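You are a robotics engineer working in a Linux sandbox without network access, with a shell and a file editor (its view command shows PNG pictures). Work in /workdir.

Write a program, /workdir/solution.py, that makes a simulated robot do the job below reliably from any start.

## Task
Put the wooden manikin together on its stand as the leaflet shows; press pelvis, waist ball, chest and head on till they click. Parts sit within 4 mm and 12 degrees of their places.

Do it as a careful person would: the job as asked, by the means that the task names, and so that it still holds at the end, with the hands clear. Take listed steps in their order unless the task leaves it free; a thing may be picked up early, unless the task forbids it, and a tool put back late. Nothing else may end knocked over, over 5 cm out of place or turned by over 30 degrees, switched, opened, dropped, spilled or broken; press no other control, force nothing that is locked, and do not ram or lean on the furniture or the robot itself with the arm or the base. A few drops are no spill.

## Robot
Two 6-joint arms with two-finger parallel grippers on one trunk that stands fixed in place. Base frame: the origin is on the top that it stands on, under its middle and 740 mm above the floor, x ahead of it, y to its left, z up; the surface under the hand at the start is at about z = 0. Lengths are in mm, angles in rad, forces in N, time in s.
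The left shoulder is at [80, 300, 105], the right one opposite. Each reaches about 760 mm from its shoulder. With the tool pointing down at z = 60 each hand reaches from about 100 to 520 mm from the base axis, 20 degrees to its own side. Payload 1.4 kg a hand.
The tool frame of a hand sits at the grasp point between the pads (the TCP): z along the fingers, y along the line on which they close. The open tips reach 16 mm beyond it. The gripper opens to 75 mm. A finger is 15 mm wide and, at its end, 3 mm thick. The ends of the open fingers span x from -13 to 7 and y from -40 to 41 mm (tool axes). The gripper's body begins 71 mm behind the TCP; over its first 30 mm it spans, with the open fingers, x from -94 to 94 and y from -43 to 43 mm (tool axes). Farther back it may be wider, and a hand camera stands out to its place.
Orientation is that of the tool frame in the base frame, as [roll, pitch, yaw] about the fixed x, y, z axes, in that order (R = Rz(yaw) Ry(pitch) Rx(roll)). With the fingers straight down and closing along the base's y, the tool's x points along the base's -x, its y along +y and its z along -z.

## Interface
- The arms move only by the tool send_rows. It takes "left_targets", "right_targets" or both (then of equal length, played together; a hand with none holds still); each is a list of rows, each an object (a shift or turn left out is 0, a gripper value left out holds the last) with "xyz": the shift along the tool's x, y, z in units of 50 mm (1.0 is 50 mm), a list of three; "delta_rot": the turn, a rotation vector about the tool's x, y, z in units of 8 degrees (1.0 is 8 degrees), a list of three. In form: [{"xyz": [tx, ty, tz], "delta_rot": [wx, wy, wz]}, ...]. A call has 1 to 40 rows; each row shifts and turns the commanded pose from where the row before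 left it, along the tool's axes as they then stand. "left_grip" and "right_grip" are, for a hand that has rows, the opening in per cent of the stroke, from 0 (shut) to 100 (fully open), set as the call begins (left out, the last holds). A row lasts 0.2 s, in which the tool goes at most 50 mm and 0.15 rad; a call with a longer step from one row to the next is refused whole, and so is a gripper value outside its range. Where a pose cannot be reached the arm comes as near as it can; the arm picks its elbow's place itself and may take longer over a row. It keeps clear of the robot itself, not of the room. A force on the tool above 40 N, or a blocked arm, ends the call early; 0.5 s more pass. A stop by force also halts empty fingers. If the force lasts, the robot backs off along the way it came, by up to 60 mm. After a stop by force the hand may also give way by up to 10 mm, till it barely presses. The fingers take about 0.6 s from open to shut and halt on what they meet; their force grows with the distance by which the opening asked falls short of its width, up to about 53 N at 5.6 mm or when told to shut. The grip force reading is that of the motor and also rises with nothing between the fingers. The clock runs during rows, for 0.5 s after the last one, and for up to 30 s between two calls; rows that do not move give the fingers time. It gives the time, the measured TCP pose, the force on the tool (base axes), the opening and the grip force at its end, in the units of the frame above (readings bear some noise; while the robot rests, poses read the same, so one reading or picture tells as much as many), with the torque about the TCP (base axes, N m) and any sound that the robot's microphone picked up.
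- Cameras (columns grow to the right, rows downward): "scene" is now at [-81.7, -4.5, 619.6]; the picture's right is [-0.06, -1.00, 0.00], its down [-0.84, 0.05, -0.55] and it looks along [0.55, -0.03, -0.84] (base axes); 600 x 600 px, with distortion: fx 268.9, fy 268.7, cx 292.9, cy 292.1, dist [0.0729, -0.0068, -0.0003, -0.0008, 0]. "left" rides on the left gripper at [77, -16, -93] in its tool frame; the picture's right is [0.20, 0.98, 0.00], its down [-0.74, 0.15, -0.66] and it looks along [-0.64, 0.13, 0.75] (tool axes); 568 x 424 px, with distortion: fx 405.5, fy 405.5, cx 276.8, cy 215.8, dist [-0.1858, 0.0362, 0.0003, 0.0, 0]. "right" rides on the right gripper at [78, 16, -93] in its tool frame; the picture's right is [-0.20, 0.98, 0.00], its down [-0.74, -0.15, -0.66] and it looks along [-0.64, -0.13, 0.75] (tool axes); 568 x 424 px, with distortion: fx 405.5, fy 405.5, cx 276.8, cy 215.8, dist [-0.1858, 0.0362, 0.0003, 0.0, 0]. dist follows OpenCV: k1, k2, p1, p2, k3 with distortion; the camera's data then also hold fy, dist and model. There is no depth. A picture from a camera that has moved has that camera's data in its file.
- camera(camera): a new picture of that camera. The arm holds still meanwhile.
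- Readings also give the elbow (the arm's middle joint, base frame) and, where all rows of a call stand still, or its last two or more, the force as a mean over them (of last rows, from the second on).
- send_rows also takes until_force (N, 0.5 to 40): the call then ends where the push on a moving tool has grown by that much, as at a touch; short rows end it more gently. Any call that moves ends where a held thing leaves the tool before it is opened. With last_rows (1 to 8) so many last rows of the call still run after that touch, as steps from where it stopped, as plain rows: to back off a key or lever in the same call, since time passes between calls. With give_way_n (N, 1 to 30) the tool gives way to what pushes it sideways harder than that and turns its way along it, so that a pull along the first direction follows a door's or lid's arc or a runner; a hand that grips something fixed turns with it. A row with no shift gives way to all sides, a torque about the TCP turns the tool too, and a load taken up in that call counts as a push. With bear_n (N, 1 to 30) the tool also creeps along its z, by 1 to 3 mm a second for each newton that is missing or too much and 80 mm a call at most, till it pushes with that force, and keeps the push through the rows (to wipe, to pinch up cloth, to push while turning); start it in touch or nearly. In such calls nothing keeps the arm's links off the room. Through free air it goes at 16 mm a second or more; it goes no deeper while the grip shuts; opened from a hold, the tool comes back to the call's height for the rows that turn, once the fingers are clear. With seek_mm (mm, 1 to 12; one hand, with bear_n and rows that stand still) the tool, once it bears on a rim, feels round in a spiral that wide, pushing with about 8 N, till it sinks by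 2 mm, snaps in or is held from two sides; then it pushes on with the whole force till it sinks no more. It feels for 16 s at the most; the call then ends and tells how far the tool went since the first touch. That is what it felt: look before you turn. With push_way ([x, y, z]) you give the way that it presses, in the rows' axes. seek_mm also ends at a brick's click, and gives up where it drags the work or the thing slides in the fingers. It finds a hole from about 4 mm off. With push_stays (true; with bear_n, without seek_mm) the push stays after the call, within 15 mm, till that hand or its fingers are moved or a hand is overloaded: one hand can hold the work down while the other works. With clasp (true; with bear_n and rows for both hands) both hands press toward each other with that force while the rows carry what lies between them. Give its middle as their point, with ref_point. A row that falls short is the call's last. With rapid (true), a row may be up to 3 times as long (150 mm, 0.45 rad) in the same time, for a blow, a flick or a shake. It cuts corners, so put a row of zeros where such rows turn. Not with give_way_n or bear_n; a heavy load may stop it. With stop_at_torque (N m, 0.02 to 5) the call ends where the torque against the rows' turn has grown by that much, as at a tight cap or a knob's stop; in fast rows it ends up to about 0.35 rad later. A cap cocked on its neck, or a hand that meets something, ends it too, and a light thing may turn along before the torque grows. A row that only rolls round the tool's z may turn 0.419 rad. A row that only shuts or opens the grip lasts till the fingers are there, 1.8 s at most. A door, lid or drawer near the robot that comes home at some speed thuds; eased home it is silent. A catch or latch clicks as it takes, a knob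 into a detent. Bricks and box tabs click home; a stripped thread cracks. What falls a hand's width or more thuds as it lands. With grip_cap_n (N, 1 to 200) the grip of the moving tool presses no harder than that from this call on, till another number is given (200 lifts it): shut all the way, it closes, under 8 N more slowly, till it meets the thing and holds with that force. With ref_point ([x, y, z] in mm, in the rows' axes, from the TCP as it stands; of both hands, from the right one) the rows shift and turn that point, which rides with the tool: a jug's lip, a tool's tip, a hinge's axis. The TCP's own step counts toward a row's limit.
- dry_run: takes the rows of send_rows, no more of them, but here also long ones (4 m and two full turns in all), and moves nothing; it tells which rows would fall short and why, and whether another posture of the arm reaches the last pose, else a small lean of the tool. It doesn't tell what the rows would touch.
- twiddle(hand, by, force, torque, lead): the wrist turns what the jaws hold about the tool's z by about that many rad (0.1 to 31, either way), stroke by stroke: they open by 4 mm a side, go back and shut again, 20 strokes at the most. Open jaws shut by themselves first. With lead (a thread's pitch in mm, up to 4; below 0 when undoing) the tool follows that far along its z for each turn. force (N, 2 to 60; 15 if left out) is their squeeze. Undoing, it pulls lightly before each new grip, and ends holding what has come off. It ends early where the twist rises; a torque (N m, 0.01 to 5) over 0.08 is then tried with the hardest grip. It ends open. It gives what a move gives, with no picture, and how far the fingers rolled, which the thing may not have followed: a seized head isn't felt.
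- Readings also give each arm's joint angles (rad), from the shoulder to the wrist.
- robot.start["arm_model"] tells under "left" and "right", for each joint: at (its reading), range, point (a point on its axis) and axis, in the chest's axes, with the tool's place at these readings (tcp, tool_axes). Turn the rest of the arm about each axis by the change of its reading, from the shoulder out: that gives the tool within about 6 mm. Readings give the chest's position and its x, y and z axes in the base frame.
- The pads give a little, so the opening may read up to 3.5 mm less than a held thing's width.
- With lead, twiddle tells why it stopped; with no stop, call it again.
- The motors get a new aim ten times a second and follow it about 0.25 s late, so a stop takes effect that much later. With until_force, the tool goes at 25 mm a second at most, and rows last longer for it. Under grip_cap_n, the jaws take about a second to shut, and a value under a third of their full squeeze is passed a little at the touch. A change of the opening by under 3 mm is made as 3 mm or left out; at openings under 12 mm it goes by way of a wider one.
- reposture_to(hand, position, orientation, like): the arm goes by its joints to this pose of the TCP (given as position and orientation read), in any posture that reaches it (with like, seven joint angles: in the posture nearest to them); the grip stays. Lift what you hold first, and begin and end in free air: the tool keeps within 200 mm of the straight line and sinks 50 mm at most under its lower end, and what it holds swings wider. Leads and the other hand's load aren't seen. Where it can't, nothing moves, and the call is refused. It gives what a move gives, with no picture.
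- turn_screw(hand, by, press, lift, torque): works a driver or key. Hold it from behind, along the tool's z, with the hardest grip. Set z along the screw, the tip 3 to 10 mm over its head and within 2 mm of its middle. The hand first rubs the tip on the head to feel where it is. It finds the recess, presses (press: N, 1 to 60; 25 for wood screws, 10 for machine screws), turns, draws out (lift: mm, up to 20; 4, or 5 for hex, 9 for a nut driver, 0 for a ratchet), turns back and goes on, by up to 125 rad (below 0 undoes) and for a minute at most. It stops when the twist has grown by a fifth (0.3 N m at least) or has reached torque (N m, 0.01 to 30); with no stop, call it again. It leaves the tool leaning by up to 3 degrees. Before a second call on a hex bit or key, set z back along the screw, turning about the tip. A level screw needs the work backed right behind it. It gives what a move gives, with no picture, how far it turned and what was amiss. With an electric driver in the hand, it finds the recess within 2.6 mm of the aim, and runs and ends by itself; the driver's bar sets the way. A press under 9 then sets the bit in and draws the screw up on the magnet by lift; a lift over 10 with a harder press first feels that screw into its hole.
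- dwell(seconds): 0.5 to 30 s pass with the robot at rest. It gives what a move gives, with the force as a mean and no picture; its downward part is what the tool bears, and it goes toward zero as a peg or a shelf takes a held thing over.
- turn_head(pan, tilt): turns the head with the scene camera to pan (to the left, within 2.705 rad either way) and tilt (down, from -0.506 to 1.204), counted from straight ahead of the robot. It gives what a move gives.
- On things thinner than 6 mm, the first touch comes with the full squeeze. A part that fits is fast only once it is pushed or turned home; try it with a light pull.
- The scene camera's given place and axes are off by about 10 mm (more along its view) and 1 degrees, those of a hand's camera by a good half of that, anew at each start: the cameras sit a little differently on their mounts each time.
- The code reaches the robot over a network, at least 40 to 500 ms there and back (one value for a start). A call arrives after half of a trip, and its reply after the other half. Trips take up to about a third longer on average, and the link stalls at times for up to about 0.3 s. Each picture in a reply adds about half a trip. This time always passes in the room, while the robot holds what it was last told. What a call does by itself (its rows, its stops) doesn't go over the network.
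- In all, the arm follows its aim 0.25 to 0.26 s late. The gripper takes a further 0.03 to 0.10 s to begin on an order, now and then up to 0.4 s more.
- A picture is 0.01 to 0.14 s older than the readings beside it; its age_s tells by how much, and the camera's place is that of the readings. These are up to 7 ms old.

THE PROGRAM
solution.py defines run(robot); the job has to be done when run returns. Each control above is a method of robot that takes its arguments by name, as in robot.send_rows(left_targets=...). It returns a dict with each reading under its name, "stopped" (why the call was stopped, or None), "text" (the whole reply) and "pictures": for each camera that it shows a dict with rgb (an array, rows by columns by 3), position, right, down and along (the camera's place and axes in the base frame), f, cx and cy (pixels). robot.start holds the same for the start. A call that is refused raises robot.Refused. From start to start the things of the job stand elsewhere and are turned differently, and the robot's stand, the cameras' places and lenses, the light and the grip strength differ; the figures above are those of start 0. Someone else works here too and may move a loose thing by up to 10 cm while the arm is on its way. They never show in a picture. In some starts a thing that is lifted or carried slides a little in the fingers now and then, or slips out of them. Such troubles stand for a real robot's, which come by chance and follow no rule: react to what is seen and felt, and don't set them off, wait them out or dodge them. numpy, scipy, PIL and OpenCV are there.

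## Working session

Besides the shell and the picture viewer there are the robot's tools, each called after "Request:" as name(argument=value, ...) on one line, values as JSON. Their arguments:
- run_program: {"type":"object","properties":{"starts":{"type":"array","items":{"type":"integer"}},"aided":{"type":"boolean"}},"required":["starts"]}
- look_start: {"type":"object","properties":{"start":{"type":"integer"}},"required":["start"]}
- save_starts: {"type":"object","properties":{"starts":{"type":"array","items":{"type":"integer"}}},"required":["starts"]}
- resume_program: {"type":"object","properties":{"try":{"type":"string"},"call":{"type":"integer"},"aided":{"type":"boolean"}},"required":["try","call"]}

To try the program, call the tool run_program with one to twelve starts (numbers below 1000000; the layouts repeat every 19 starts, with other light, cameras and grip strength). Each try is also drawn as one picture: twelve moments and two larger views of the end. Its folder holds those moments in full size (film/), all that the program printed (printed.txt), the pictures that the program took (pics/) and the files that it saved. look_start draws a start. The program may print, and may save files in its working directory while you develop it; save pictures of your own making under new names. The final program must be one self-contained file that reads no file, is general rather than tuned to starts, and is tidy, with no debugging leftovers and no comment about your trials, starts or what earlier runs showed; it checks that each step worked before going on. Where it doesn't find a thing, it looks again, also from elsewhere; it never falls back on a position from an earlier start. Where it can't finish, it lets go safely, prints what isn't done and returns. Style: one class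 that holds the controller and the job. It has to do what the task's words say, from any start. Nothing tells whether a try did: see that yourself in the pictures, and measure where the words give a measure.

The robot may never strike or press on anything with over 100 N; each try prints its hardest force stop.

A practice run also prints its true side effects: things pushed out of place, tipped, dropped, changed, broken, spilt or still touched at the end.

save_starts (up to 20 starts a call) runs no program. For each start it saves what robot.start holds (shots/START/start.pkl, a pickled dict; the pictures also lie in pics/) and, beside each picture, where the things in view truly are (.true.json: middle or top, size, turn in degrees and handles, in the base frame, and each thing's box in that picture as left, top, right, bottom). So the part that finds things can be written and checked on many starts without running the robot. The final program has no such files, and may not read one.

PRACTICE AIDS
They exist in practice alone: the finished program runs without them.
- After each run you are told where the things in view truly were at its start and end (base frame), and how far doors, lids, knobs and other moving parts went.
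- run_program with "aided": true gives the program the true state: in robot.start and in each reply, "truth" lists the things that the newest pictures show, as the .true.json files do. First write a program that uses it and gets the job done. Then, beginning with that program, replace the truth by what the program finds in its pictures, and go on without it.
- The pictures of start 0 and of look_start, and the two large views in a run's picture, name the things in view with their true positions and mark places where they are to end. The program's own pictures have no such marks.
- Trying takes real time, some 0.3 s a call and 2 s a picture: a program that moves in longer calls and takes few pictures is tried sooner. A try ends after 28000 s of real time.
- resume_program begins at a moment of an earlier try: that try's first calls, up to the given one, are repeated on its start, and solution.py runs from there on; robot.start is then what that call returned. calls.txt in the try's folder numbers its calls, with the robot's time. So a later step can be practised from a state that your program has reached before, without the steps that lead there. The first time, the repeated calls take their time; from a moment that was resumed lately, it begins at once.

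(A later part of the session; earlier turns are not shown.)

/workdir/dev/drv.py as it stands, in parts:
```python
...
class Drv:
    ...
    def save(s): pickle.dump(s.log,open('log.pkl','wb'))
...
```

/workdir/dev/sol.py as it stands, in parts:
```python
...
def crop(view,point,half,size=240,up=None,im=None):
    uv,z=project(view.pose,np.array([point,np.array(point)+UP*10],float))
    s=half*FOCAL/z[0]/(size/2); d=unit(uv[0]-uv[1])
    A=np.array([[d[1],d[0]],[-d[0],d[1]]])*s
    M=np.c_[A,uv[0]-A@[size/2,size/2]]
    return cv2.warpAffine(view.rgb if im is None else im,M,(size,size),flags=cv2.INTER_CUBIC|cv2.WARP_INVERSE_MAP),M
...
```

Request:
run_program(starts=[80,82,84,92,94,173])

```text
start 80: the program ran to its end; ended at 1253 s after 603 calls; force stops 0; side effects: none; picture: runs/057_start80/film.png
truly, at the start (base frame, mm): manikin foot middle [243.0, 145.0, 25.0], turned 88.0 degrees; manikin shin middle [160.0, -207.0, 35.0], turned 88.0 degrees; manikin thigh middle [253.0, -17.0, 46.0], turned 153.0 degrees; manikin foot middle [373.0, 103.0, 25.0], turned -105.0 degrees; manikin shin middle [175.0, -282.0, 35.0], turned -94.0 degrees; manikin thigh middle [406.0, 24.0, 46.0], turned 17.0 degrees; manikin arm middle [425.0, 111.0, 88.0], turned 90.0 degrees; manikin arm middle [425.0, -381.0, 88.0], turned -90.0 degrees; manikin pelvis middle [156.0, -99.0, 21.0], turned 38.0 degrees; manikin waist ball middle [86.0, -8.0, 17.0], turned -37.0 degrees; manikin chest middle [349.0, -301.0, 27.0], turned 156.0 degrees; folded orange t-shirt middle [335.0, 332.0, 31.0], turned -89.0 degrees; folded orange t-shirt middle [343.0, 337.0, 10.0], turned -91.0 degrees; manikin stand middle [335.0, -140.0, 94.0], turned -90.0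 degrees; manikin kit board middle [460.0, -140.0, 72.0], turned -90.0 degrees; manikin leaflet middle [607.0, -140.0, 142.0], turned -90.0 degrees
truly, at the end (base frame, mm): manikin foot middle [324.0, -121.0, 43.0], turned -88.0 degrees; manikin shin middle [335.0, -121.0, 82.0], turned 139.0 degrees; manikin thigh middle [335.0, -159.0, 142.0], turned -155.0 degrees; manikin foot middle [324.0, -159.0, 43.0], turned -90.0 degrees; manikin shin middle [335.0, -159.0, 82.0], turned -66.0 degrees; manikin thigh middle [335.0, -121.0, 142.0], turned -96.0 degrees; manikin arm middle [335.0, -103.0, 216.0], turned 90.0 degrees; manikin arm middle [336.0, -177.0, 215.0], turned -90.0 degrees; manikin pelvis middle [335.0, -140.0, 188.0], turned 90.0 degrees; manikin waist ball middle [335.0, -140.0, 214.0], turned 76.0 degrees; manikin chest middle [335.0, -140.0, 251.0], turned 90.0 degrees; manikin head middle [335.0, -140.0, 296.0], turned -126.0 degrees; folded orange t-shirt middle [335.0, 332.0, 31.0], turned -89.0 degrees; folded orange t-shirt middle [343.0, 337.0, 10.0], turned -91.0 degrees; brass corner middle [322.0, 563.0, 14.0], turned -90.0 degrees; corner rest middle [365.0, 561.0, 6.0], turned -90.0 degrees
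The manikin is put together.

start 82: the program ran to its end; ended at 1535 s after 635 calls; force stops 0; side effects: none; picture: runs/057_start82/film.png
truly, at the start (base frame, mm): manikin foot middle [284.0, 269.0, 25.0], turned -125.0 degrees; manikin shin middle [320.0, -128.0, 44.0], turned -176.0 degrees; manikin thigh middle [242.0, -98.0, 46.0], turned 171.0 degrees; manikin foot middle [219.0, 219.0, 25.0], turned -110.0 degrees; manikin shin middle [161.0, 120.0, 35.0], turned 67.0 degrees; manikin thigh middle [170.0, 45.0, 13.0], turned -95.0 degrees; manikin arm middle [425.0, 211.0, 88.0], turned 90.0 degrees; manikin arm middle [425.0, -281.0, 88.0], turned -90.0 degrees; manikin pelvis middle [132.0, -75.0, 21.0], turned -91.0 degrees; manikin waist ball middle [263.0, -188.0, 26.0], turned -160.0 degrees; manikin chest middle [459.0, 84.0, 27.0], turned 40.0 degrees; manikin head middle [446.0, -162.0, 22.0], turned 161.0 degrees; folded orange t-shirt middle [335.0, 432.0, 31.0], turned -89.0 degrees; folded orange t-shirt middle [343.0, 437.0, 10.0], turned -91.0 degrees; blue towel middle [329.0, -541.0, 27.0], its own corners [[376.0, -579.0, 7.0], [429.0, -474.0, 9.0], [271.0, -449.0, 7.0], [244.0, -633.0, 50.0]], 24% lying open; manikin stand middle [335.0, -40.0, 94.0], turned -90.0 degrees
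truly, at the end (base frame, mm): manikin foot middle [324.0, -59.0, 43.0], turned -89.0 degrees; manikin shin middle [335.0, -21.0, 82.0], turned 124.0 degrees; manikin thigh middle [335.0, -58.0, 142.0], turned 171.0 degrees; manikin foot middle [325.0, -21.0, 43.0], turned -90.0 degrees; manikin shin middle [335.0, -59.0, 82.0], turned 92.0 degrees; manikin thigh middle [335.0, -21.0, 142.0], turned -141.0 degrees; manikin arm middle [334.0, -3.0, 215.0], turned 92.0 degrees; manikin arm middle [337.0, -77.0, 215.0], turned -88.0 degrees; manikin pelvis middle [335.0, -40.0, 188.0], turned -90.0 degrees; manikin waist ball middle [335.0, -40.0, 214.0], turned -157.0 degrees; manikin chest middle [335.0, -40.0, 251.0], turned 92.0 degrees; manikin head middle [335.0, -40.0, 296.0], turned -136.0 degrees; folded orange t-shirt middle [335.0, 432.0, 31.0], turned -89.0 degrees; folded orange t-shirt middle [343.0, 437.0, 10.0], turned -91.0 degrees; blue towel middle [329.0, -541.0, 27.0], its own corners [[376.0, -579.0, 7.0], [429.0, -474.0, 9.0], [271.0, -449.0, 7.0], [244.0, -633.0, 50.0]], 24% lying open; white tray middle [370.0, -540.0, 13.0], turned -90.0 degrees
Setback: the fingers missed the foot
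Setback: the right arm stopped: stopped in row 4 (right hand): the held thing left the tool; the commanded pose is now the measured one
The manikin is put together.

start 84: the program ran to its end; ended at 1019 s after 540 calls; force stops 0; side effects: none; picture: runs/057_start84/film.png
truly, at the start (base frame, mm): manikin foot middle [434.0, 27.0, 25.0], turned 177.0 degrees; manikin shin middle [196.0, -129.0, 44.0], turned 11.0 degrees; manikin thigh middle [213.0, 132.0, 46.0], turned -91.0 degrees; manikin foot middle [259.0, 225.0, 24.0], turned 11.0 degrees; manikin shin middle [316.0, 51.0, 44.0], turned 18.0 degrees; manikin thigh middle [261.0, 7.0, 46.0], turned -5.0 degrees; manikin arm middle [375.0, 161.0, 88.0], turned 90.0 degrees; manikin arm middle [375.0, -331.0, 88.0], turned -90.0 degrees; manikin pelvis middle [177.0, -181.0, 30.0], turned 2.0 degrees; manikin waist ball middle [178.0, 2.0, 26.0], turned 156.0 degrees; manikin chest middle [389.0, -265.0, 27.0], turned 164.0 degrees; manikin head middle [229.0, -363.0, 22.0], turned -109.0 degrees; folded orange t-shirt middle [285.0, 382.0, 31.0], turned -89.0 degrees; folded orange t-shirt middle [293.0, 387.0, 10.0], turned -91.0 degrees; manikin kit board middle [410.0, -90.0, 72.0], turned -90.0 degrees; manikin stand middle [285.0, -90.0, 94.0], turned -90.0 degrees
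truly, at the end (base frame, mm): manikin foot middle [274.0, -109.0, 43.0], turned -87.0 degrees; manikin shin middle [285.0, -109.0, 82.0], turned 83.0 degrees; manikin thigh middle [285.0, -71.0, 142.0], turned -179.0 degrees; manikin foot middle [274.0, -71.0, 43.0], turned -89.0 degrees; manikin shin middle [285.0, -71.0, 82.0], turned -57.0 degrees; manikin thigh middle [285.0, -109.0, 142.0], turned 105.0 degrees; manikin arm middle [285.0, -53.0, 215.0], turned 89.0 degrees; manikin arm middle [285.0, -127.0, 215.0], turned -91.0 degrees; manikin pelvis middle [285.0, -90.0, 188.0], turned 89.0 degrees; manikin waist ball middle [285.0, -90.0, 214.0], turned 159.0 degrees; manikin chest middle [285.0, -90.0, 251.0], turned 89.0 degrees; manikin head middle [285.0, -90.0, 296.0], turned -96.0 degrees; folded orange t-shirt middle [285.0, 382.0, 31.0], turned -89.0 degrees; folded orange t-shirt middle [293.0, 387.0, 10.0], turned -91.0 degrees; blue towel middle [279.0, -591.0, 27.0], its own corners [[326.0, -629.0, 7.0], [379.0, -524.0, 9.0], [221.0, -499.0, 7.0], [194.0, -683.0, 50.0]], 24% lying open; white tray middle [320.0, -590.0, 13.0], turned -90.0 degrees
The manikin is put together.

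start 92: the program ran to its end; ended at 1243 s after 576 calls; force stops 0; side effects: none; picture: runs/057_start92/film.png
truly, at the start (base frame, mm): manikin foot middle [465.0, 101.0, 25.0], turned -19.0 degrees; manikin shin middle [165.0, 87.0, 35.0], turned 11.0 degrees; manikin thigh middle [325.0, 77.0, 46.0], turned 144.0 degrees; manikin foot middle [230.0, 254.0, 10.0], turned -65.0 degrees; manikin shin middle [217.0, -48.0, 44.0], turned -102.0 degrees; manikin thigh middle [238.0, 42.0, 46.0], turned -117.0 degrees; manikin arm middle [425.0, 161.0, 88.0], turned 90.0 degrees; manikin arm middle [425.0, -331.0, 88.0], turned -90.0 degrees; manikin pelvis middle [192.0, -233.0, 26.0], turned -157.0 degrees; manikin waist ball middle [229.0, -167.0, 26.0], turned 112.0 degrees; manikin chest middle [465.0, -128.0, 27.0], turned -126.0 degrees; manikin head middle [234.0, -352.0, 22.0], turned 138.0 degrees; folded orange t-shirt middle [335.0, 382.0, 31.0], turned -89.0 degrees; folded orange t-shirt middle [343.0, 387.0, 10.0], turned -91.0 degrees; manikin stand middle [335.0, -90.0, 94.0], turned -90.0 degrees; manikin kit board middle [460.0, -90.0, 72.0], turned -90.0 degrees
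truly, at the end (base frame, mm): manikin foot middle [324.0, -71.0, 43.0], turned -90.0 degrees; manikin shin middle [335.0, -71.0, 82.0], turned 3.0 degrees; manikin thigh middle [335.0, -70.0, 142.0], turned 27.0 degrees; manikin foot middle [324.0, -109.0, 43.0], turned -91.0 degrees; manikin shin middle [335.0, -109.0, 82.0], turned -40.0 degrees; manikin thigh middle [335.0, -109.0, 142.0], turned -62.0 degrees; manikin arm middle [335.0, -53.0, 215.0], turned 90.0 degrees; manikin arm middle [335.0, -127.0, 215.0], turned -90.0 degrees; manikin pelvis middle [335.0, -90.0, 188.0], turned 90.0 degrees; manikin waist ball middle [335.0, -90.0, 214.0], turned 80.0 degrees; manikin chest middle [335.0, -90.0, 251.0], turned 90.0 degrees; manikin head middle [335.0, -90.0, 296.0], turned -91.0 degrees; folded orange t-shirt middle [335.0, 382.0, 31.0], turned -89.0 degrees; folded orange t-shirt middle [343.0, 387.0, 10.0], turned -91.0 degrees; blue towel middle [329.0, -591.0, 27.0], its own corners [[376.0, -629.0, 7.0], [429.0, -524.0, 9.0], [271.0, -499.0, 7.0], [244.0, -683.0, 50.0]], 24% lying open; brass corner middle [322.0, 613.0, 14.0], turned -90.0 degrees
The manikin is put together.

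start 94: the program ran to its end; ended at 1169 s after 558 calls; force stops 0; side effects: none; picture: runs/057_start94/film.png
truly, at the start (base frame, mm): manikin foot middle [474.0, 198.0, 10.0], turned -78.0 degrees; manikin shin middle [212.0, -205.0, 44.0], turned -123.0 degrees; manikin thigh middle [111.0, -147.0, 37.0], turned -97.0 degrees; manikin foot middle [216.0, 163.0, 25.0], turned 61.0 degrees; manikin shin middle [276.0, -46.0, 44.0], turned -102.0 degrees; manikin thigh middle [144.0, -70.0, 37.0], turned -114.0 degrees; manikin arm middle [425.0, 111.0, 88.0], turned 90.0 degrees; manikin arm middle [425.0, -381.0, 88.0], turned -90.0 degrees; manikin pelvis middle [386.0, -269.0, 30.0], turned 38.0 degrees; manikin waist ball middle [328.0, 30.0, 26.0], turned -116.0 degrees; manikin chest middle [193.0, -297.0, 23.0], turned -10.0 degrees; manikin head middle [468.0, -109.0, 22.0], turned 71.0 degrees; folded orange t-shirt middle [335.0, 332.0, 31.0], turned -89.0 degrees; folded orange t-shirt middle [343.0, 337.0, 10.0], turned -91.0 degrees; manikin stand middle [335.0, -140.0, 94.0], turned -90.0 degrees; manikin kit board middle [460.0, -140.0, 72.0], turned -90.0 degrees
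truly, at the end (base frame, mm): manikin foot middle [324.0, -121.0, 43.0], turned -90.0 degrees; manikin shin middle [335.0, -159.0, 82.0], turned -123.0 degrees; manikin thigh middle [335.0, -159.0, 142.0], turned -153.0 degrees; manikin foot middle [325.0, -159.0, 43.0], turned -90.0 degrees; manikin shin middle [335.0, -121.0, 82.0], turned -135.0 degrees; manikin thigh middle [335.0, -121.0, 142.0], turned -138.0 degrees; manikin arm middle [336.0, -103.0, 215.0], turned 89.0 degrees; manikin arm middle [334.0, -177.0, 215.0], turned -91.0 degrees; manikin pelvis middle [335.0, -140.0, 188.0], turned 91.0 degrees; manikin waist ball middle [335.0, -140.0, 214.0], turned 168.0 degrees; manikin chest middle [335.0, -140.0, 251.0], turned 89.0 degrees; manikin head middle [335.0, -140.0, 296.0], turned 88.0 degrees; folded orange t-shirt middle [335.0, 332.0, 31.0], turned -89.0 degrees; folded orange t-shirt middle [343.0, 337.0, 10.0], turned -91.0 degrees; brass corner middle [322.0, 563.0, 14.0], turned -90.0 degrees; brass corner middle [242.0, 563.0, 14.0], turned -90.0 degrees
The manikin is put together.

start 173: the program ran to its end; ended at 1279 s after 570 calls; force stops 0; side effects: none; picture: runs/057_start173/film.png
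truly, at the start (base frame, mm): manikin foot middle [263.0, 306.0, 25.0], turned 36.0 degrees; manikin shin middle [194.0, -77.0, 44.0], turned -109.0 degrees; manikin thigh middle [98.0, 47.0, 37.0], turned -147.0 degrees; manikin foot middle [411.0, 57.0, 25.0], turned -29.0 degrees; manikin shin middle [178.0, 53.0, 44.0], turned 174.0 degrees; manikin thigh middle [204.0, 167.0, 46.0], turned 156.0 degrees; manikin arm middle [375.0, 261.0, 88.0], turned 90.0 degrees; manikin arm middle [375.0, -231.0, 88.0], turned -90.0 degrees; manikin pelvis middle [287.0, -107.0, 30.0], turned -72.0 degrees; manikin waist ball middle [146.0, -149.0, 17.0], turned -18.0 degrees; manikin chest middle [256.0, -250.0, 27.0], turned -43.0 degrees; manikin head middle [135.0, -271.0, 13.0], turned -149.0 degrees; folded orange t-shirt middle [285.0, 482.0, 31.0], turned -89.0 degrees; white tray middle [320.0, -490.0, 13.0], turned -90.0 degrees; folded orange t-shirt middle [293.0, 487.0, 10.0], turned -91.0 degrees; blue towel middle [279.0, -491.0, 27.0], its own corners [[326.0, -529.0, 7.0], [379.0, -424.0, 9.0], [221.0, -399.0, 7.0], [194.0, -583.0, 50.0]], 24% lying open
truly, at the end (base frame, mm): manikin foot middle [275.0, -9.0, 43.0], turned -92.0 degrees; manikin shin middle [285.0, 29.0, 82.0], turned -126.0 degrees; manikin thigh middle [285.0, 29.0, 142.0], turned -128.0 degrees; manikin foot middle [274.0, 29.0, 43.0], turned -90.0 degrees; manikin shin middle [285.0, -9.0, 82.0], turned -162.0 degrees; manikin thigh middle [285.0, -9.0, 142.0], turned 172.0 degrees; manikin arm middle [284.0, 47.0, 215.0], turned 93.0 degrees; manikin arm middle [287.0, -27.0, 215.0], turned -87.0 degrees; manikin pelvis middle [285.0, 10.0, 188.0], turned -90.0 degrees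; manikin waist ball middle [285.0, 10.0, 214.0], turned 51.0 degrees; manikin chest middle [285.0, 10.0, 251.0], turned 93.0 degrees; manikin head middle [286.0, 10.0, 296.0], turned 79.0 degrees; folded orange t-shirt middle [285.0, 482.0, 31.0], turned -89.0 degrees; blue towel middle [279.0, -491.0, 27.0], its own corners [[326.0, -529.0, 7.0], [379.0, -424.0, 9.0], [221.0, -399.0, 7.0], [194.0, -583.0, 50.0]], 24% lying open; white tray middle [320.0, -490.0, 13.0], turned -90.0 degrees; folded orange t-shirt middle [293.0, 487.0, 10.0], turned -91.0 degrees
The manikin is put together.
```

View /workdir/runs/057_start82/film.png

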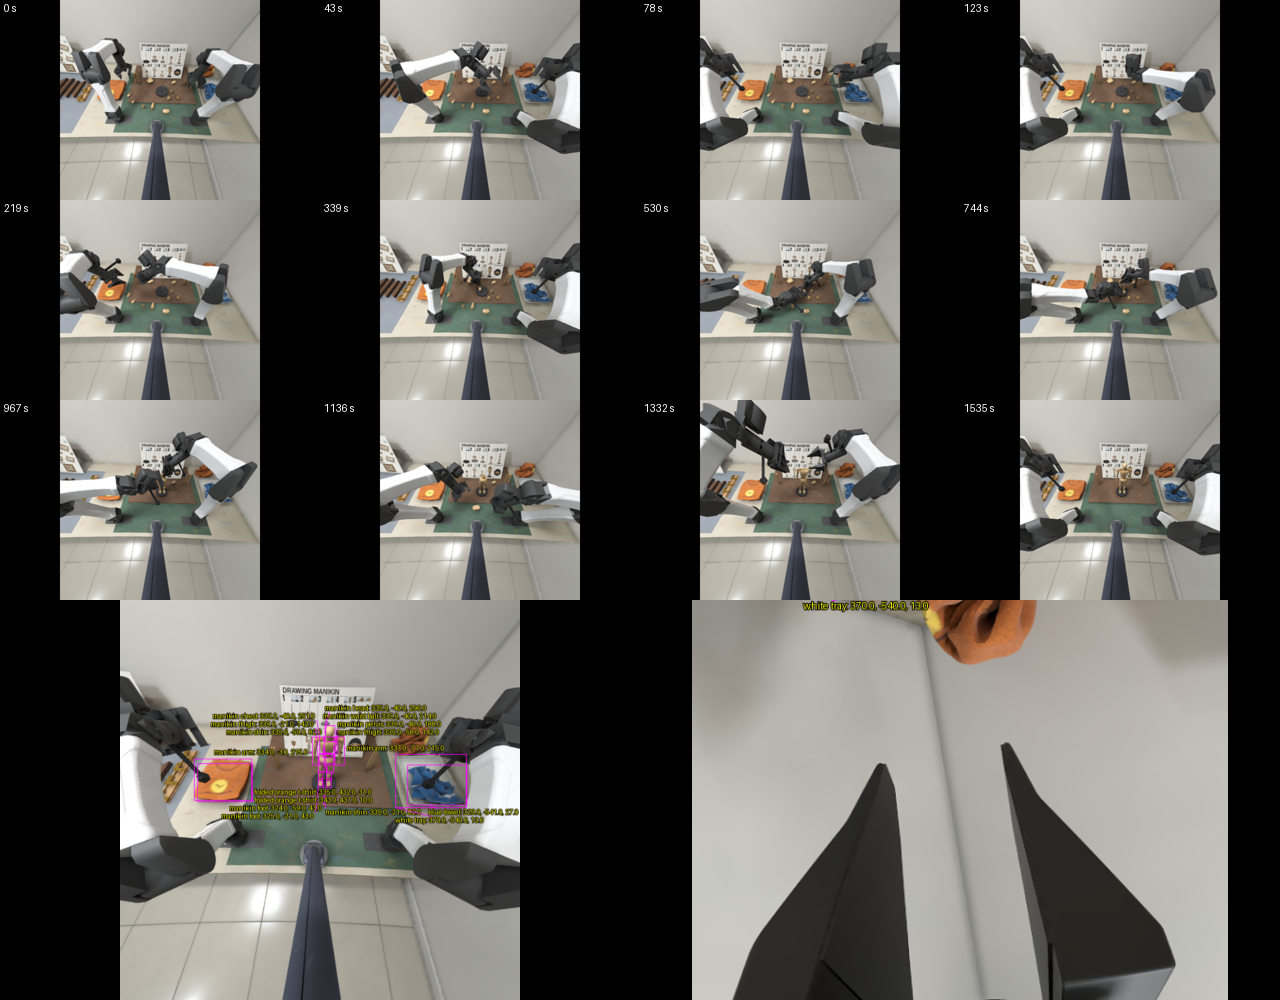

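View /workdir/runs/057_start173/film.png

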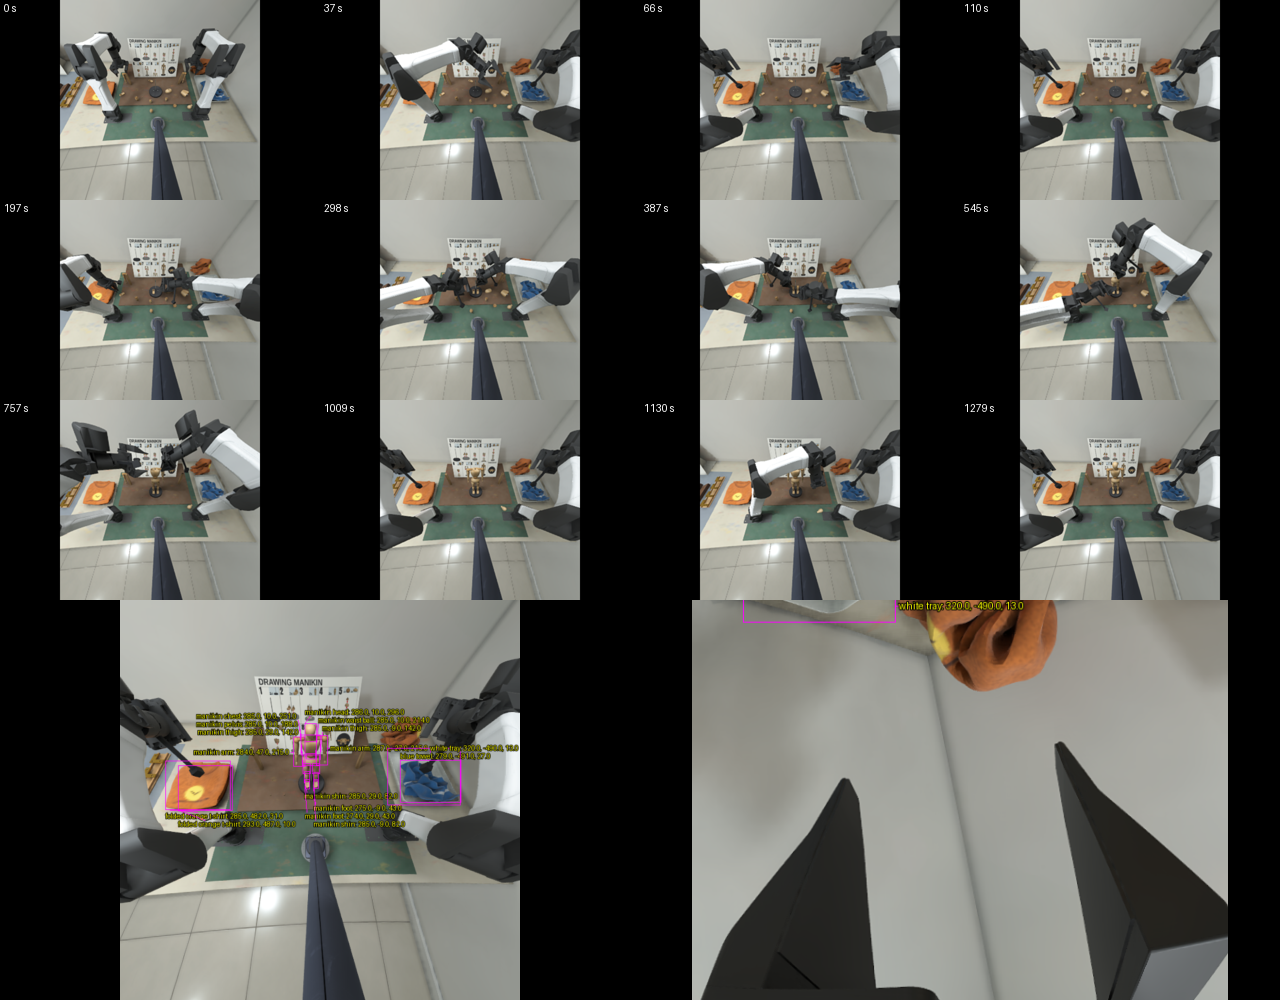

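```bash
cd /workdir && ls runs/057_start82 && cat runs/057_start82/printed.txt && head -5 runs/057_start82/calls.txt && grep -n -i -E "left the tool|thud|click|sound" runs/057_start82/calls.txt | cut -c1-300 | head -30; for d in runs/056_start* runs/057_start*; do echo "$d: clicks $(grep -c -i click $d/calls.txt) thuds $(grep -c -i thud $d/calls.txt) | $(cat $d/printed.txt | tr '\n' '|' | cut -c1-200)"; done
```

```text
calls.txt
film
film.png
pics
printed.txt
solution.py
Setback: the fingers missed the foot
Setback: the right arm stopped: stopped in row 4 (right hand): the held thing left the tool; the commanded pose is now the measured one
The manikin is put together.
1 1.5 s send_rows
2 4.1 s send_rows
3 5.6 s send_rows
4 8.8 s send_rows
5 13.9 s send_rows
runs/056_start70: clicks 0 thuds 0 | The manikin is put together.|
runs/056_start71: clicks 0 thuds 0 | The manikin is put together.|
runs/056_start74: clicks 0 thuds 0 | The manikin is put together.|
runs/056_start76: clicks 0 thuds 0 | The manikin is put together.|
runs/056_start77: clicks 0 thuds 0 | The manikin is put together.|
runs/056_start79: clicks 0 thuds 0 | The manikin is put together.|
runs/057_start173: clicks 0 thuds 0 | The manikin is put together.|
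runs/057_start80: clicks 0 thuds 0 | The manikin is put together.|
runs/057_start82: clicks 0 thuds 0 | Setback: the fingers missed the foot|Setback: the right arm stopped: stopped in row 4 (right hand): the held thing left the tool; the commanded pose is now the measured one|The manikin is put together
runs/057_start84: clicks 0 thuds 0 | The manikin is put together.|
runs/057_start92: clicks 0 thuds 0 | The manikin is put together.|
runs/057_start94: clicks 0 thuds 0 | The manikin is put together.|
```

```bash
cd /workdir && ls runs/057_start82/film && python3 - <<'E'
from PIL import Image
import glob
fs=sorted(glob.glob('runs/057_start82/film/*'))
print(fs)
ims=[Image.open(f).convert('RGB') for f in fs]
sel=[i for i in ims if i.size==(600,600)][7:12]
W=Image.new('RGB',(3*520,2*520))
for k,i in enumerate(sel):
    W.paste(i.crop((180,130,440,390)).resize((520,520),Image.LANCZOS),((k%3)*520,(k//3)*520))
W.save('tmp/slip82.png')
E
grep -n -i "click" solution.py
```

```text
00_0s.png
01_43s.png
02_78s.png
03_123s.png
04_219s.png
05_339s.png
06_530s.png
07_744s.png
08_967s.png
09_1136s.png
10_1332s.png
11_1535s.png
['runs/057_start82/film/00_0s.png', 'runs/057_start82/film/01_43s.png', 'runs/057_start82/film/02_78s.png', 'runs/057_start82/film/03_123s.png', 'runs/057_start82/film/04_219s.png', 'runs/057_start82/film/05_339s.png', 'runs/057_start82/film/06_530s.png', 'runs/057_start82/film/07_744s.png', 'runs/057_start82/film/08_967s.png', 'runs/057_start82/film/09_1136s.png', 'runs/057_start82/film/10_1332s.png', 'runs/057_start82/film/11_1535s.png']
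478:    A part that is pressed on till it clicks is tight on its peg over the last so many millimetres.
998:        self.clicked = False
1049:            self.clicked |= any(sound in str(self.reading.get("heard")) for sound in ("snap", "click"))
1412:        """The filled seats on which some views of the figure show no part, less those that a click locks."""
2167:        """Pushes the held part straight down, harder and harder, till it clicks.
2180:            if self.clicked or np.linalg.norm(slip[:2]) > 5 or slip[2] < -8:
2206:        """Puts the held part on its seat, presses it home if it is to click, and lets go."""
2207:        part, self.clicked = self.arms[hand].held, False
2216:            if part.kind.tight and not self.clicked:
2227:        if part.support < STILL_THERE and not self.clicked:
2230:        elif self.clicked or self.sits_on(seat, part):
2241:        seat.pose, seat.fast = seat_on_stand(seat), self.clicked or not part.kind.tight
2347:        undone = [f"the {seat.name} {'is not on' if seat.pose is None else 'has not clicked'}"
```

```bash
cd /workdir && grep -n -E "^class |^def |^import |^from " solution.py; echo ---; grep -n -E "open\(|pickle|np\.load|imread|imwrite|truth|\.save\(" solution.py; echo ---; grep -n -i -E "#.*(start [0-9]|trial|earlier run|debug|todo)" solution.py; echo ---; grep -n "print(" solution.py; cmp solution.py runs/057_start82/solution.py && echo same-as-tried
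```

```text
6:from contextlib import suppress
7:from itertools import combinations, product
8:from types import SimpleNamespace as Record
10:import cv2
11:import numpy as np
12:from scipy import ndimage, sparse
13:from scipy.sparse.csgraph import connected_components
14:from scipy.spatial import ConvexHull, cKDTree
15:from scipy.spatial.distance import cdist
16:from scipy.spatial.transform import Rotation
17:from scipy.special import softmax
27:def turn(vector):
32:def turn_vector(matrix):
36:def about(axis, angle):
48:def make_pose(rotation=np.eye(3), position=(0, 0, 0)):
55:def shift(vector):
59:def inverse(pose):
64:def carry(pose, points):
70:def nudge(pose, step):
75:def deviation(pose, reference):
80:def unit(vector):
85:def cross_matrix(vector):
89:def angle_between(a, b):
93:def heading_of(pose):
115:def arm_foot(hand):
119:def link_poses(hand, joints):
134:def joint_axes(hand, links):
142:def solve_joints(hand, pose):
161:def joint_room(joints):
166:def sag(hand, joints):
177:def foot_error(hand, errors):
181:def true_links(hand, joints, play, errors):
188:def true_camera(hand, joints, play, errors, mount):
201:def joint_span(a, b):
206:def connect(start, goal, is_free, chance):
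225:def tighten(path, is_free, chance):
241:def solid(points, stuff=None):
251:def block(xs, ys, zs, stuff=None):
255:def bevelled(xs, ys, zs, stuff, bevel=0.7):
261:def loft(rows, stuff=None, at=(0, 0, 0), power=2.0, corners=32):
269:def ball(middle, radius, low, high, stuff, at=(0, 0, 0)):
275:def skin(pieces, spacing):
287:def as_balls(points, radius):
291:def bundle(pieces, margins):
297:def distance_to(bundled, points):
304:def finger_piece(rows):
334:def hand_distance(hand, points, gap):
341:def hand_room(hand, tool, gap, balls):
348:def hand_corners(hand, tools, gaps):
355:def hand_skin(hand, gap):
361:def opening(width, manner):
366:def hands_room(giver, taking, given_width, taken_width):
376:def own_room(hand, links, gaps):
384:def guard_room(hand, joints, gaps):
391:def arm_balls(links):
408:def wood(heights, *radii, **options):
412:def peg(base, radius=2.28):
417:def hole(middle=0.0, radius=2.7):
421:def square(middle, half, heights, stuff):
425:def sole():
433:def arm_pieces():
444:def across(place, width, worth=0.0, headings=(0,), slopes=(0,), frame=np.eye(4)):
450:def make_grasps(points, lines):
475:def make_kind(name, pieces, height, symmetry=1, rests=(), lines=(), tight=0.0):
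559:def figure_kind(seats):
566:def make_thing(kind, pose=None):
574:def expect(thing, spreads, pose=None, frame=None):
588:def upright(pose, height):
592:def middle_of(thing):
596:def resting(kind, rotation, place):
601:def headings(kind, rest, count):
607:def nearest_spin(kind, pose, like):
616:def make_seats():
632:def seat_on_stand(seat):
649:def straighten(picture):
660:def project(camera, points):
666:def pixel_change(camera, points):
674:def look_up(image, pixels):
683:def feature_tracks(views):
719:def triangulate(cameras, tracks):
730:def track_equations(cameras, tracks, tolerance):
759:def outline(camera, piece, spacing=EDGE_SPACING):
776:def hidden_by(piece, eye, points, margin):
788:def hand_screens(hand, tool, gap, palm=PALM[:1]):
795:def visible_edges(view, thing, screens, spacing=EDGE_SPACING):
825:def gather_screens(rows):
831:def match_edges(view, pixels, normals, wooden, reach):
850:def measure_edges(view, thing, edge, reach):
865:def white_of(views):
873:def soft_step(value):
877:def woodiness(rgb):
884:def darkness(view):
890:def make_grid(xs, ys, zs):
894:def covered_by(camera, placed, grow):
904:def mean_in_views(views, maps, masks, grid):
916:def wood_volume(views, masks, grid):
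920:def find_disc(views, near):
931:def nearest_views(views, point, count):
970:def make_manner(spare, slack=0.0, standoff=40.0, rise=LIFT, back=0.0):
985:class ManikinBuilder:
2369:def run(robot):
---
---
---
2349:        print(f"Not done: {', '.join(undone)}." if undone else "The manikin is put together.")
2363:                print("Setback:", setback)
same-as-tried
```

View /workdir/tmp/slip82.png

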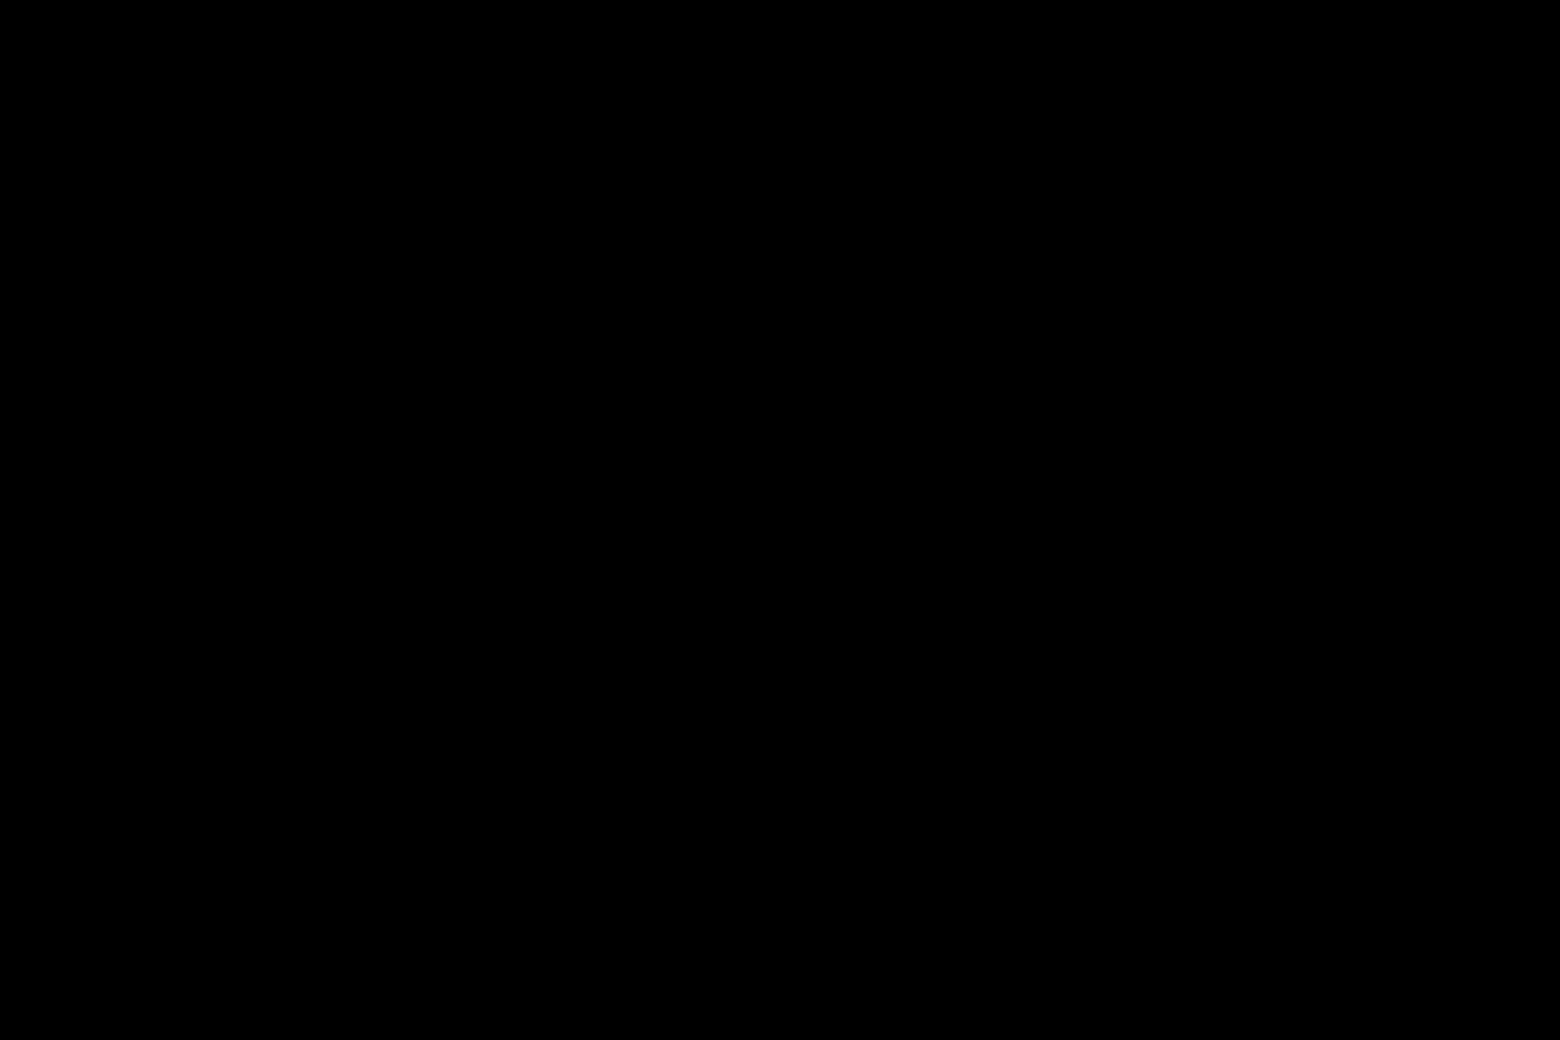

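```bash
cd /workdir && sed -n 2200,2245p solution.py && sed -n 2330,2370p solution.py
```

```text
                path = self.find_path(watcher, self.joints(watcher), joints)
                if path:
                    self.arms[watcher].tried.append(joints)
                    return self.follow(watcher, path, rest=3)

    def fit_part(self, hand, seat, goal):
        """Puts the held part on its seat, presses it home if it is to click, and lets go."""
        part, self.clicked = self.arms[hand].held, False
        for _ in range(2):
            self.approach(hand, seat, goal)
            if self.insert(hand, seat):
                break
        else:
            self.arms[hand].purpose = "put down"
            raise Setback(f"the {seat.name} does not go on")
        for _ in range(3):
            if part.kind.tight and not self.clicked:
                self.press(hand, seat)
        self.let_go(hand, FITTING)
        self.confirm(hand, seat, part)

    def confirm(self, hand, seat, part):
        """Looks whether a part that was let go sits on its seat, and whether the others are still on."""
        pose = nearest_spin(part.kind, self.seat_pose(seat), part.pose)
        views = self.both_views(hand)
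        expect(part, (0.5, 1.0, 0.015, 0.1), pose)
        self.refit(views, [part, self.figure], shift(np.outer([0, 4, 8], UP)) @ pose)
        if part.support < STILL_THERE and not self.clicked:
            part.pose = pose
            self.lose(part)
        elif self.clicked or self.sits_on(seat, part):
            self.join(seat, part)
            if self.emptied_seats(views):
                self.clues.append(self.figure.pose[:3, 3])

    def sits_on(self, seat, part):
        miss = deviation(nearest_spin(part.kind, part.pose, self.seat_pose(seat)), self.seat_pose(seat))
        return np.linalg.norm(miss[:2]) < 3 and miss[2] < 1.5 + part.kind.tight and np.linalg.norm(miss[3:]) < 0.15

    def join(self, seat, part):
        """From now on a part belongs to the figure."""
        seat.pose, seat.fast = seat_on_stand(seat), self.clicked or not part.kind.tight
        self.things.remove(part)
        self.figure.kind = figure_kind(self.seats)
        for arm in self.arms.values():
            arm.tried, arm.barred = [], []
            elif self.has_lost_hold(hand):
                part, arm.held = arm.held, None
                if not self.holder(part):
                    part.pose = self.tool(hand) @ arm.grasp
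                    self.lose(part, fallen=True)

    def finish(self):
        """Puts down what is still held, takes the hands away and tells how far the job has got."""
        for hand in HANDS * 3:
            with suppress(*self.troubles):
                self.take_stock()
                if self.arms[hand].held:
                    self.arms[hand].purpose = "put down"
                    self.deliver(hand, [])
        for hand in HANDS:
            with suppress(*self.troubles):
                self.travel(hand, PARK)
        undone = [f"the {seat.name} {'is not on' if seat.pose is None else 'has not clicked'}"
                  for seat in self.seats if not seat.fast]
        print(f"Not done: {', '.join(undone)}." if undone else "The manikin is put together.")

    def build(self):
        setbacks = []
        for _ in range(MOST_MOVES):
            empty = [seat for seat in self.seats if seat.pose is None]
            if not empty and not self.clues or setbacks.count(len(empty)) >= MOST_SETBACKS:
                break
            try:
                if self.figure is None:
                    self.look_round()
                else:
                    self.advance([seat for seat in empty if seat.kind is empty[0].kind])
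            except self.troubles as setback:
                print("Setback:", setback)
                setbacks.append(len(empty))
                self.take_stock()
        self.finish()


def run(robot):
    ManikinBuilder(robot).build()
```

```bash
cd /workdir && python3 - <<'E'
from PIL import Image
import glob
fs=sorted(glob.glob('runs/057_start82/film/*'))[8:12]
W=Image.new('RGB',(2*560,2*560))
for k,f in enumerate(fs):
    i=Image.open(f).convert('RGB'); w,h=i.size
    W.paste(i.crop((int(.3*w),int(.2*h),int(.75*w),int(.65*h))).resize((560,560),Image.LANCZOS),((k%2)*560,(k//2)*560))
print(w,h)
W.save('tmp/slip82b.png')
E
```

```text
640 400
```

View /workdir/tmp/slip82b.png

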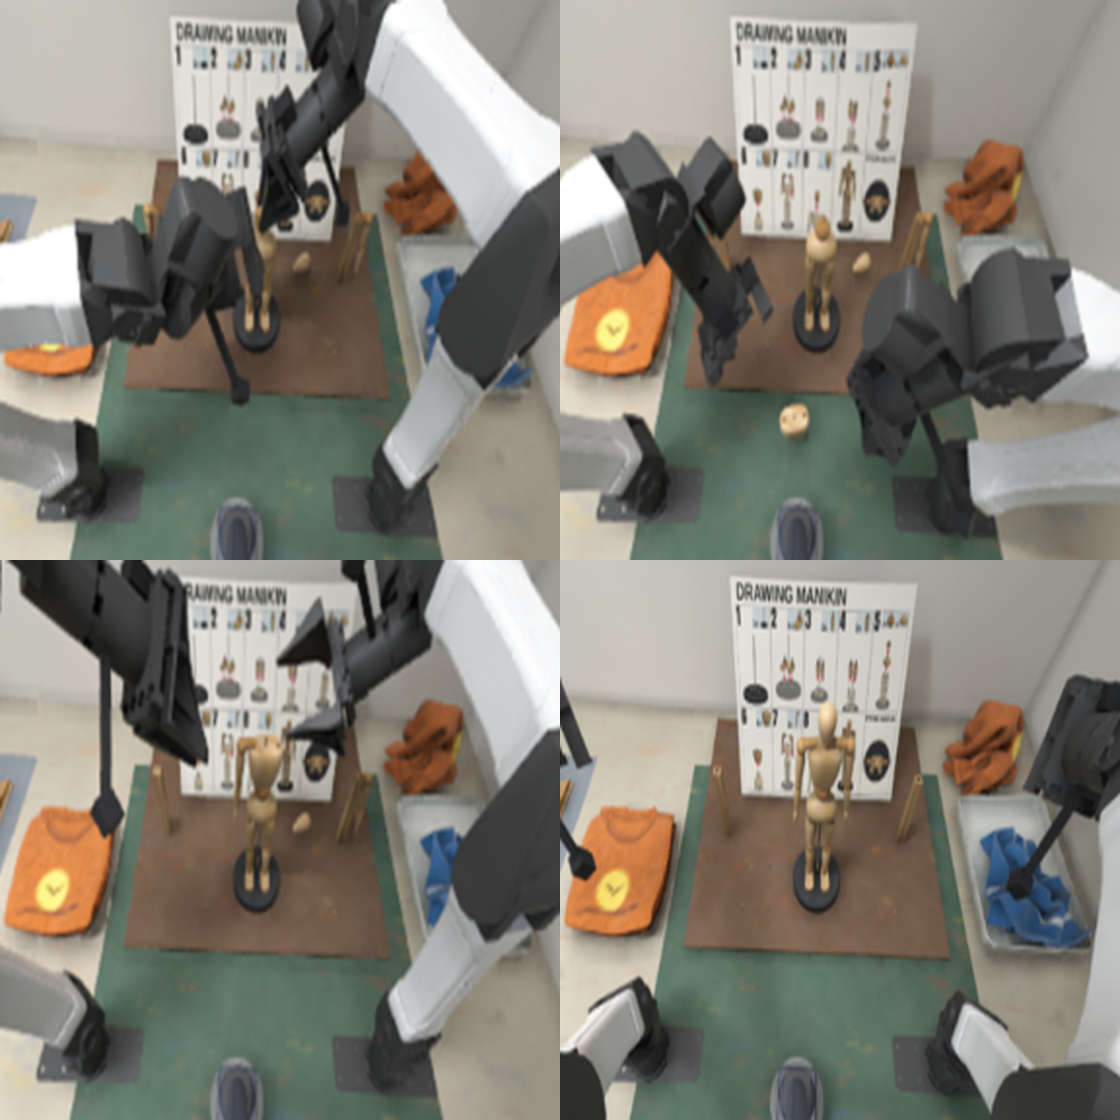

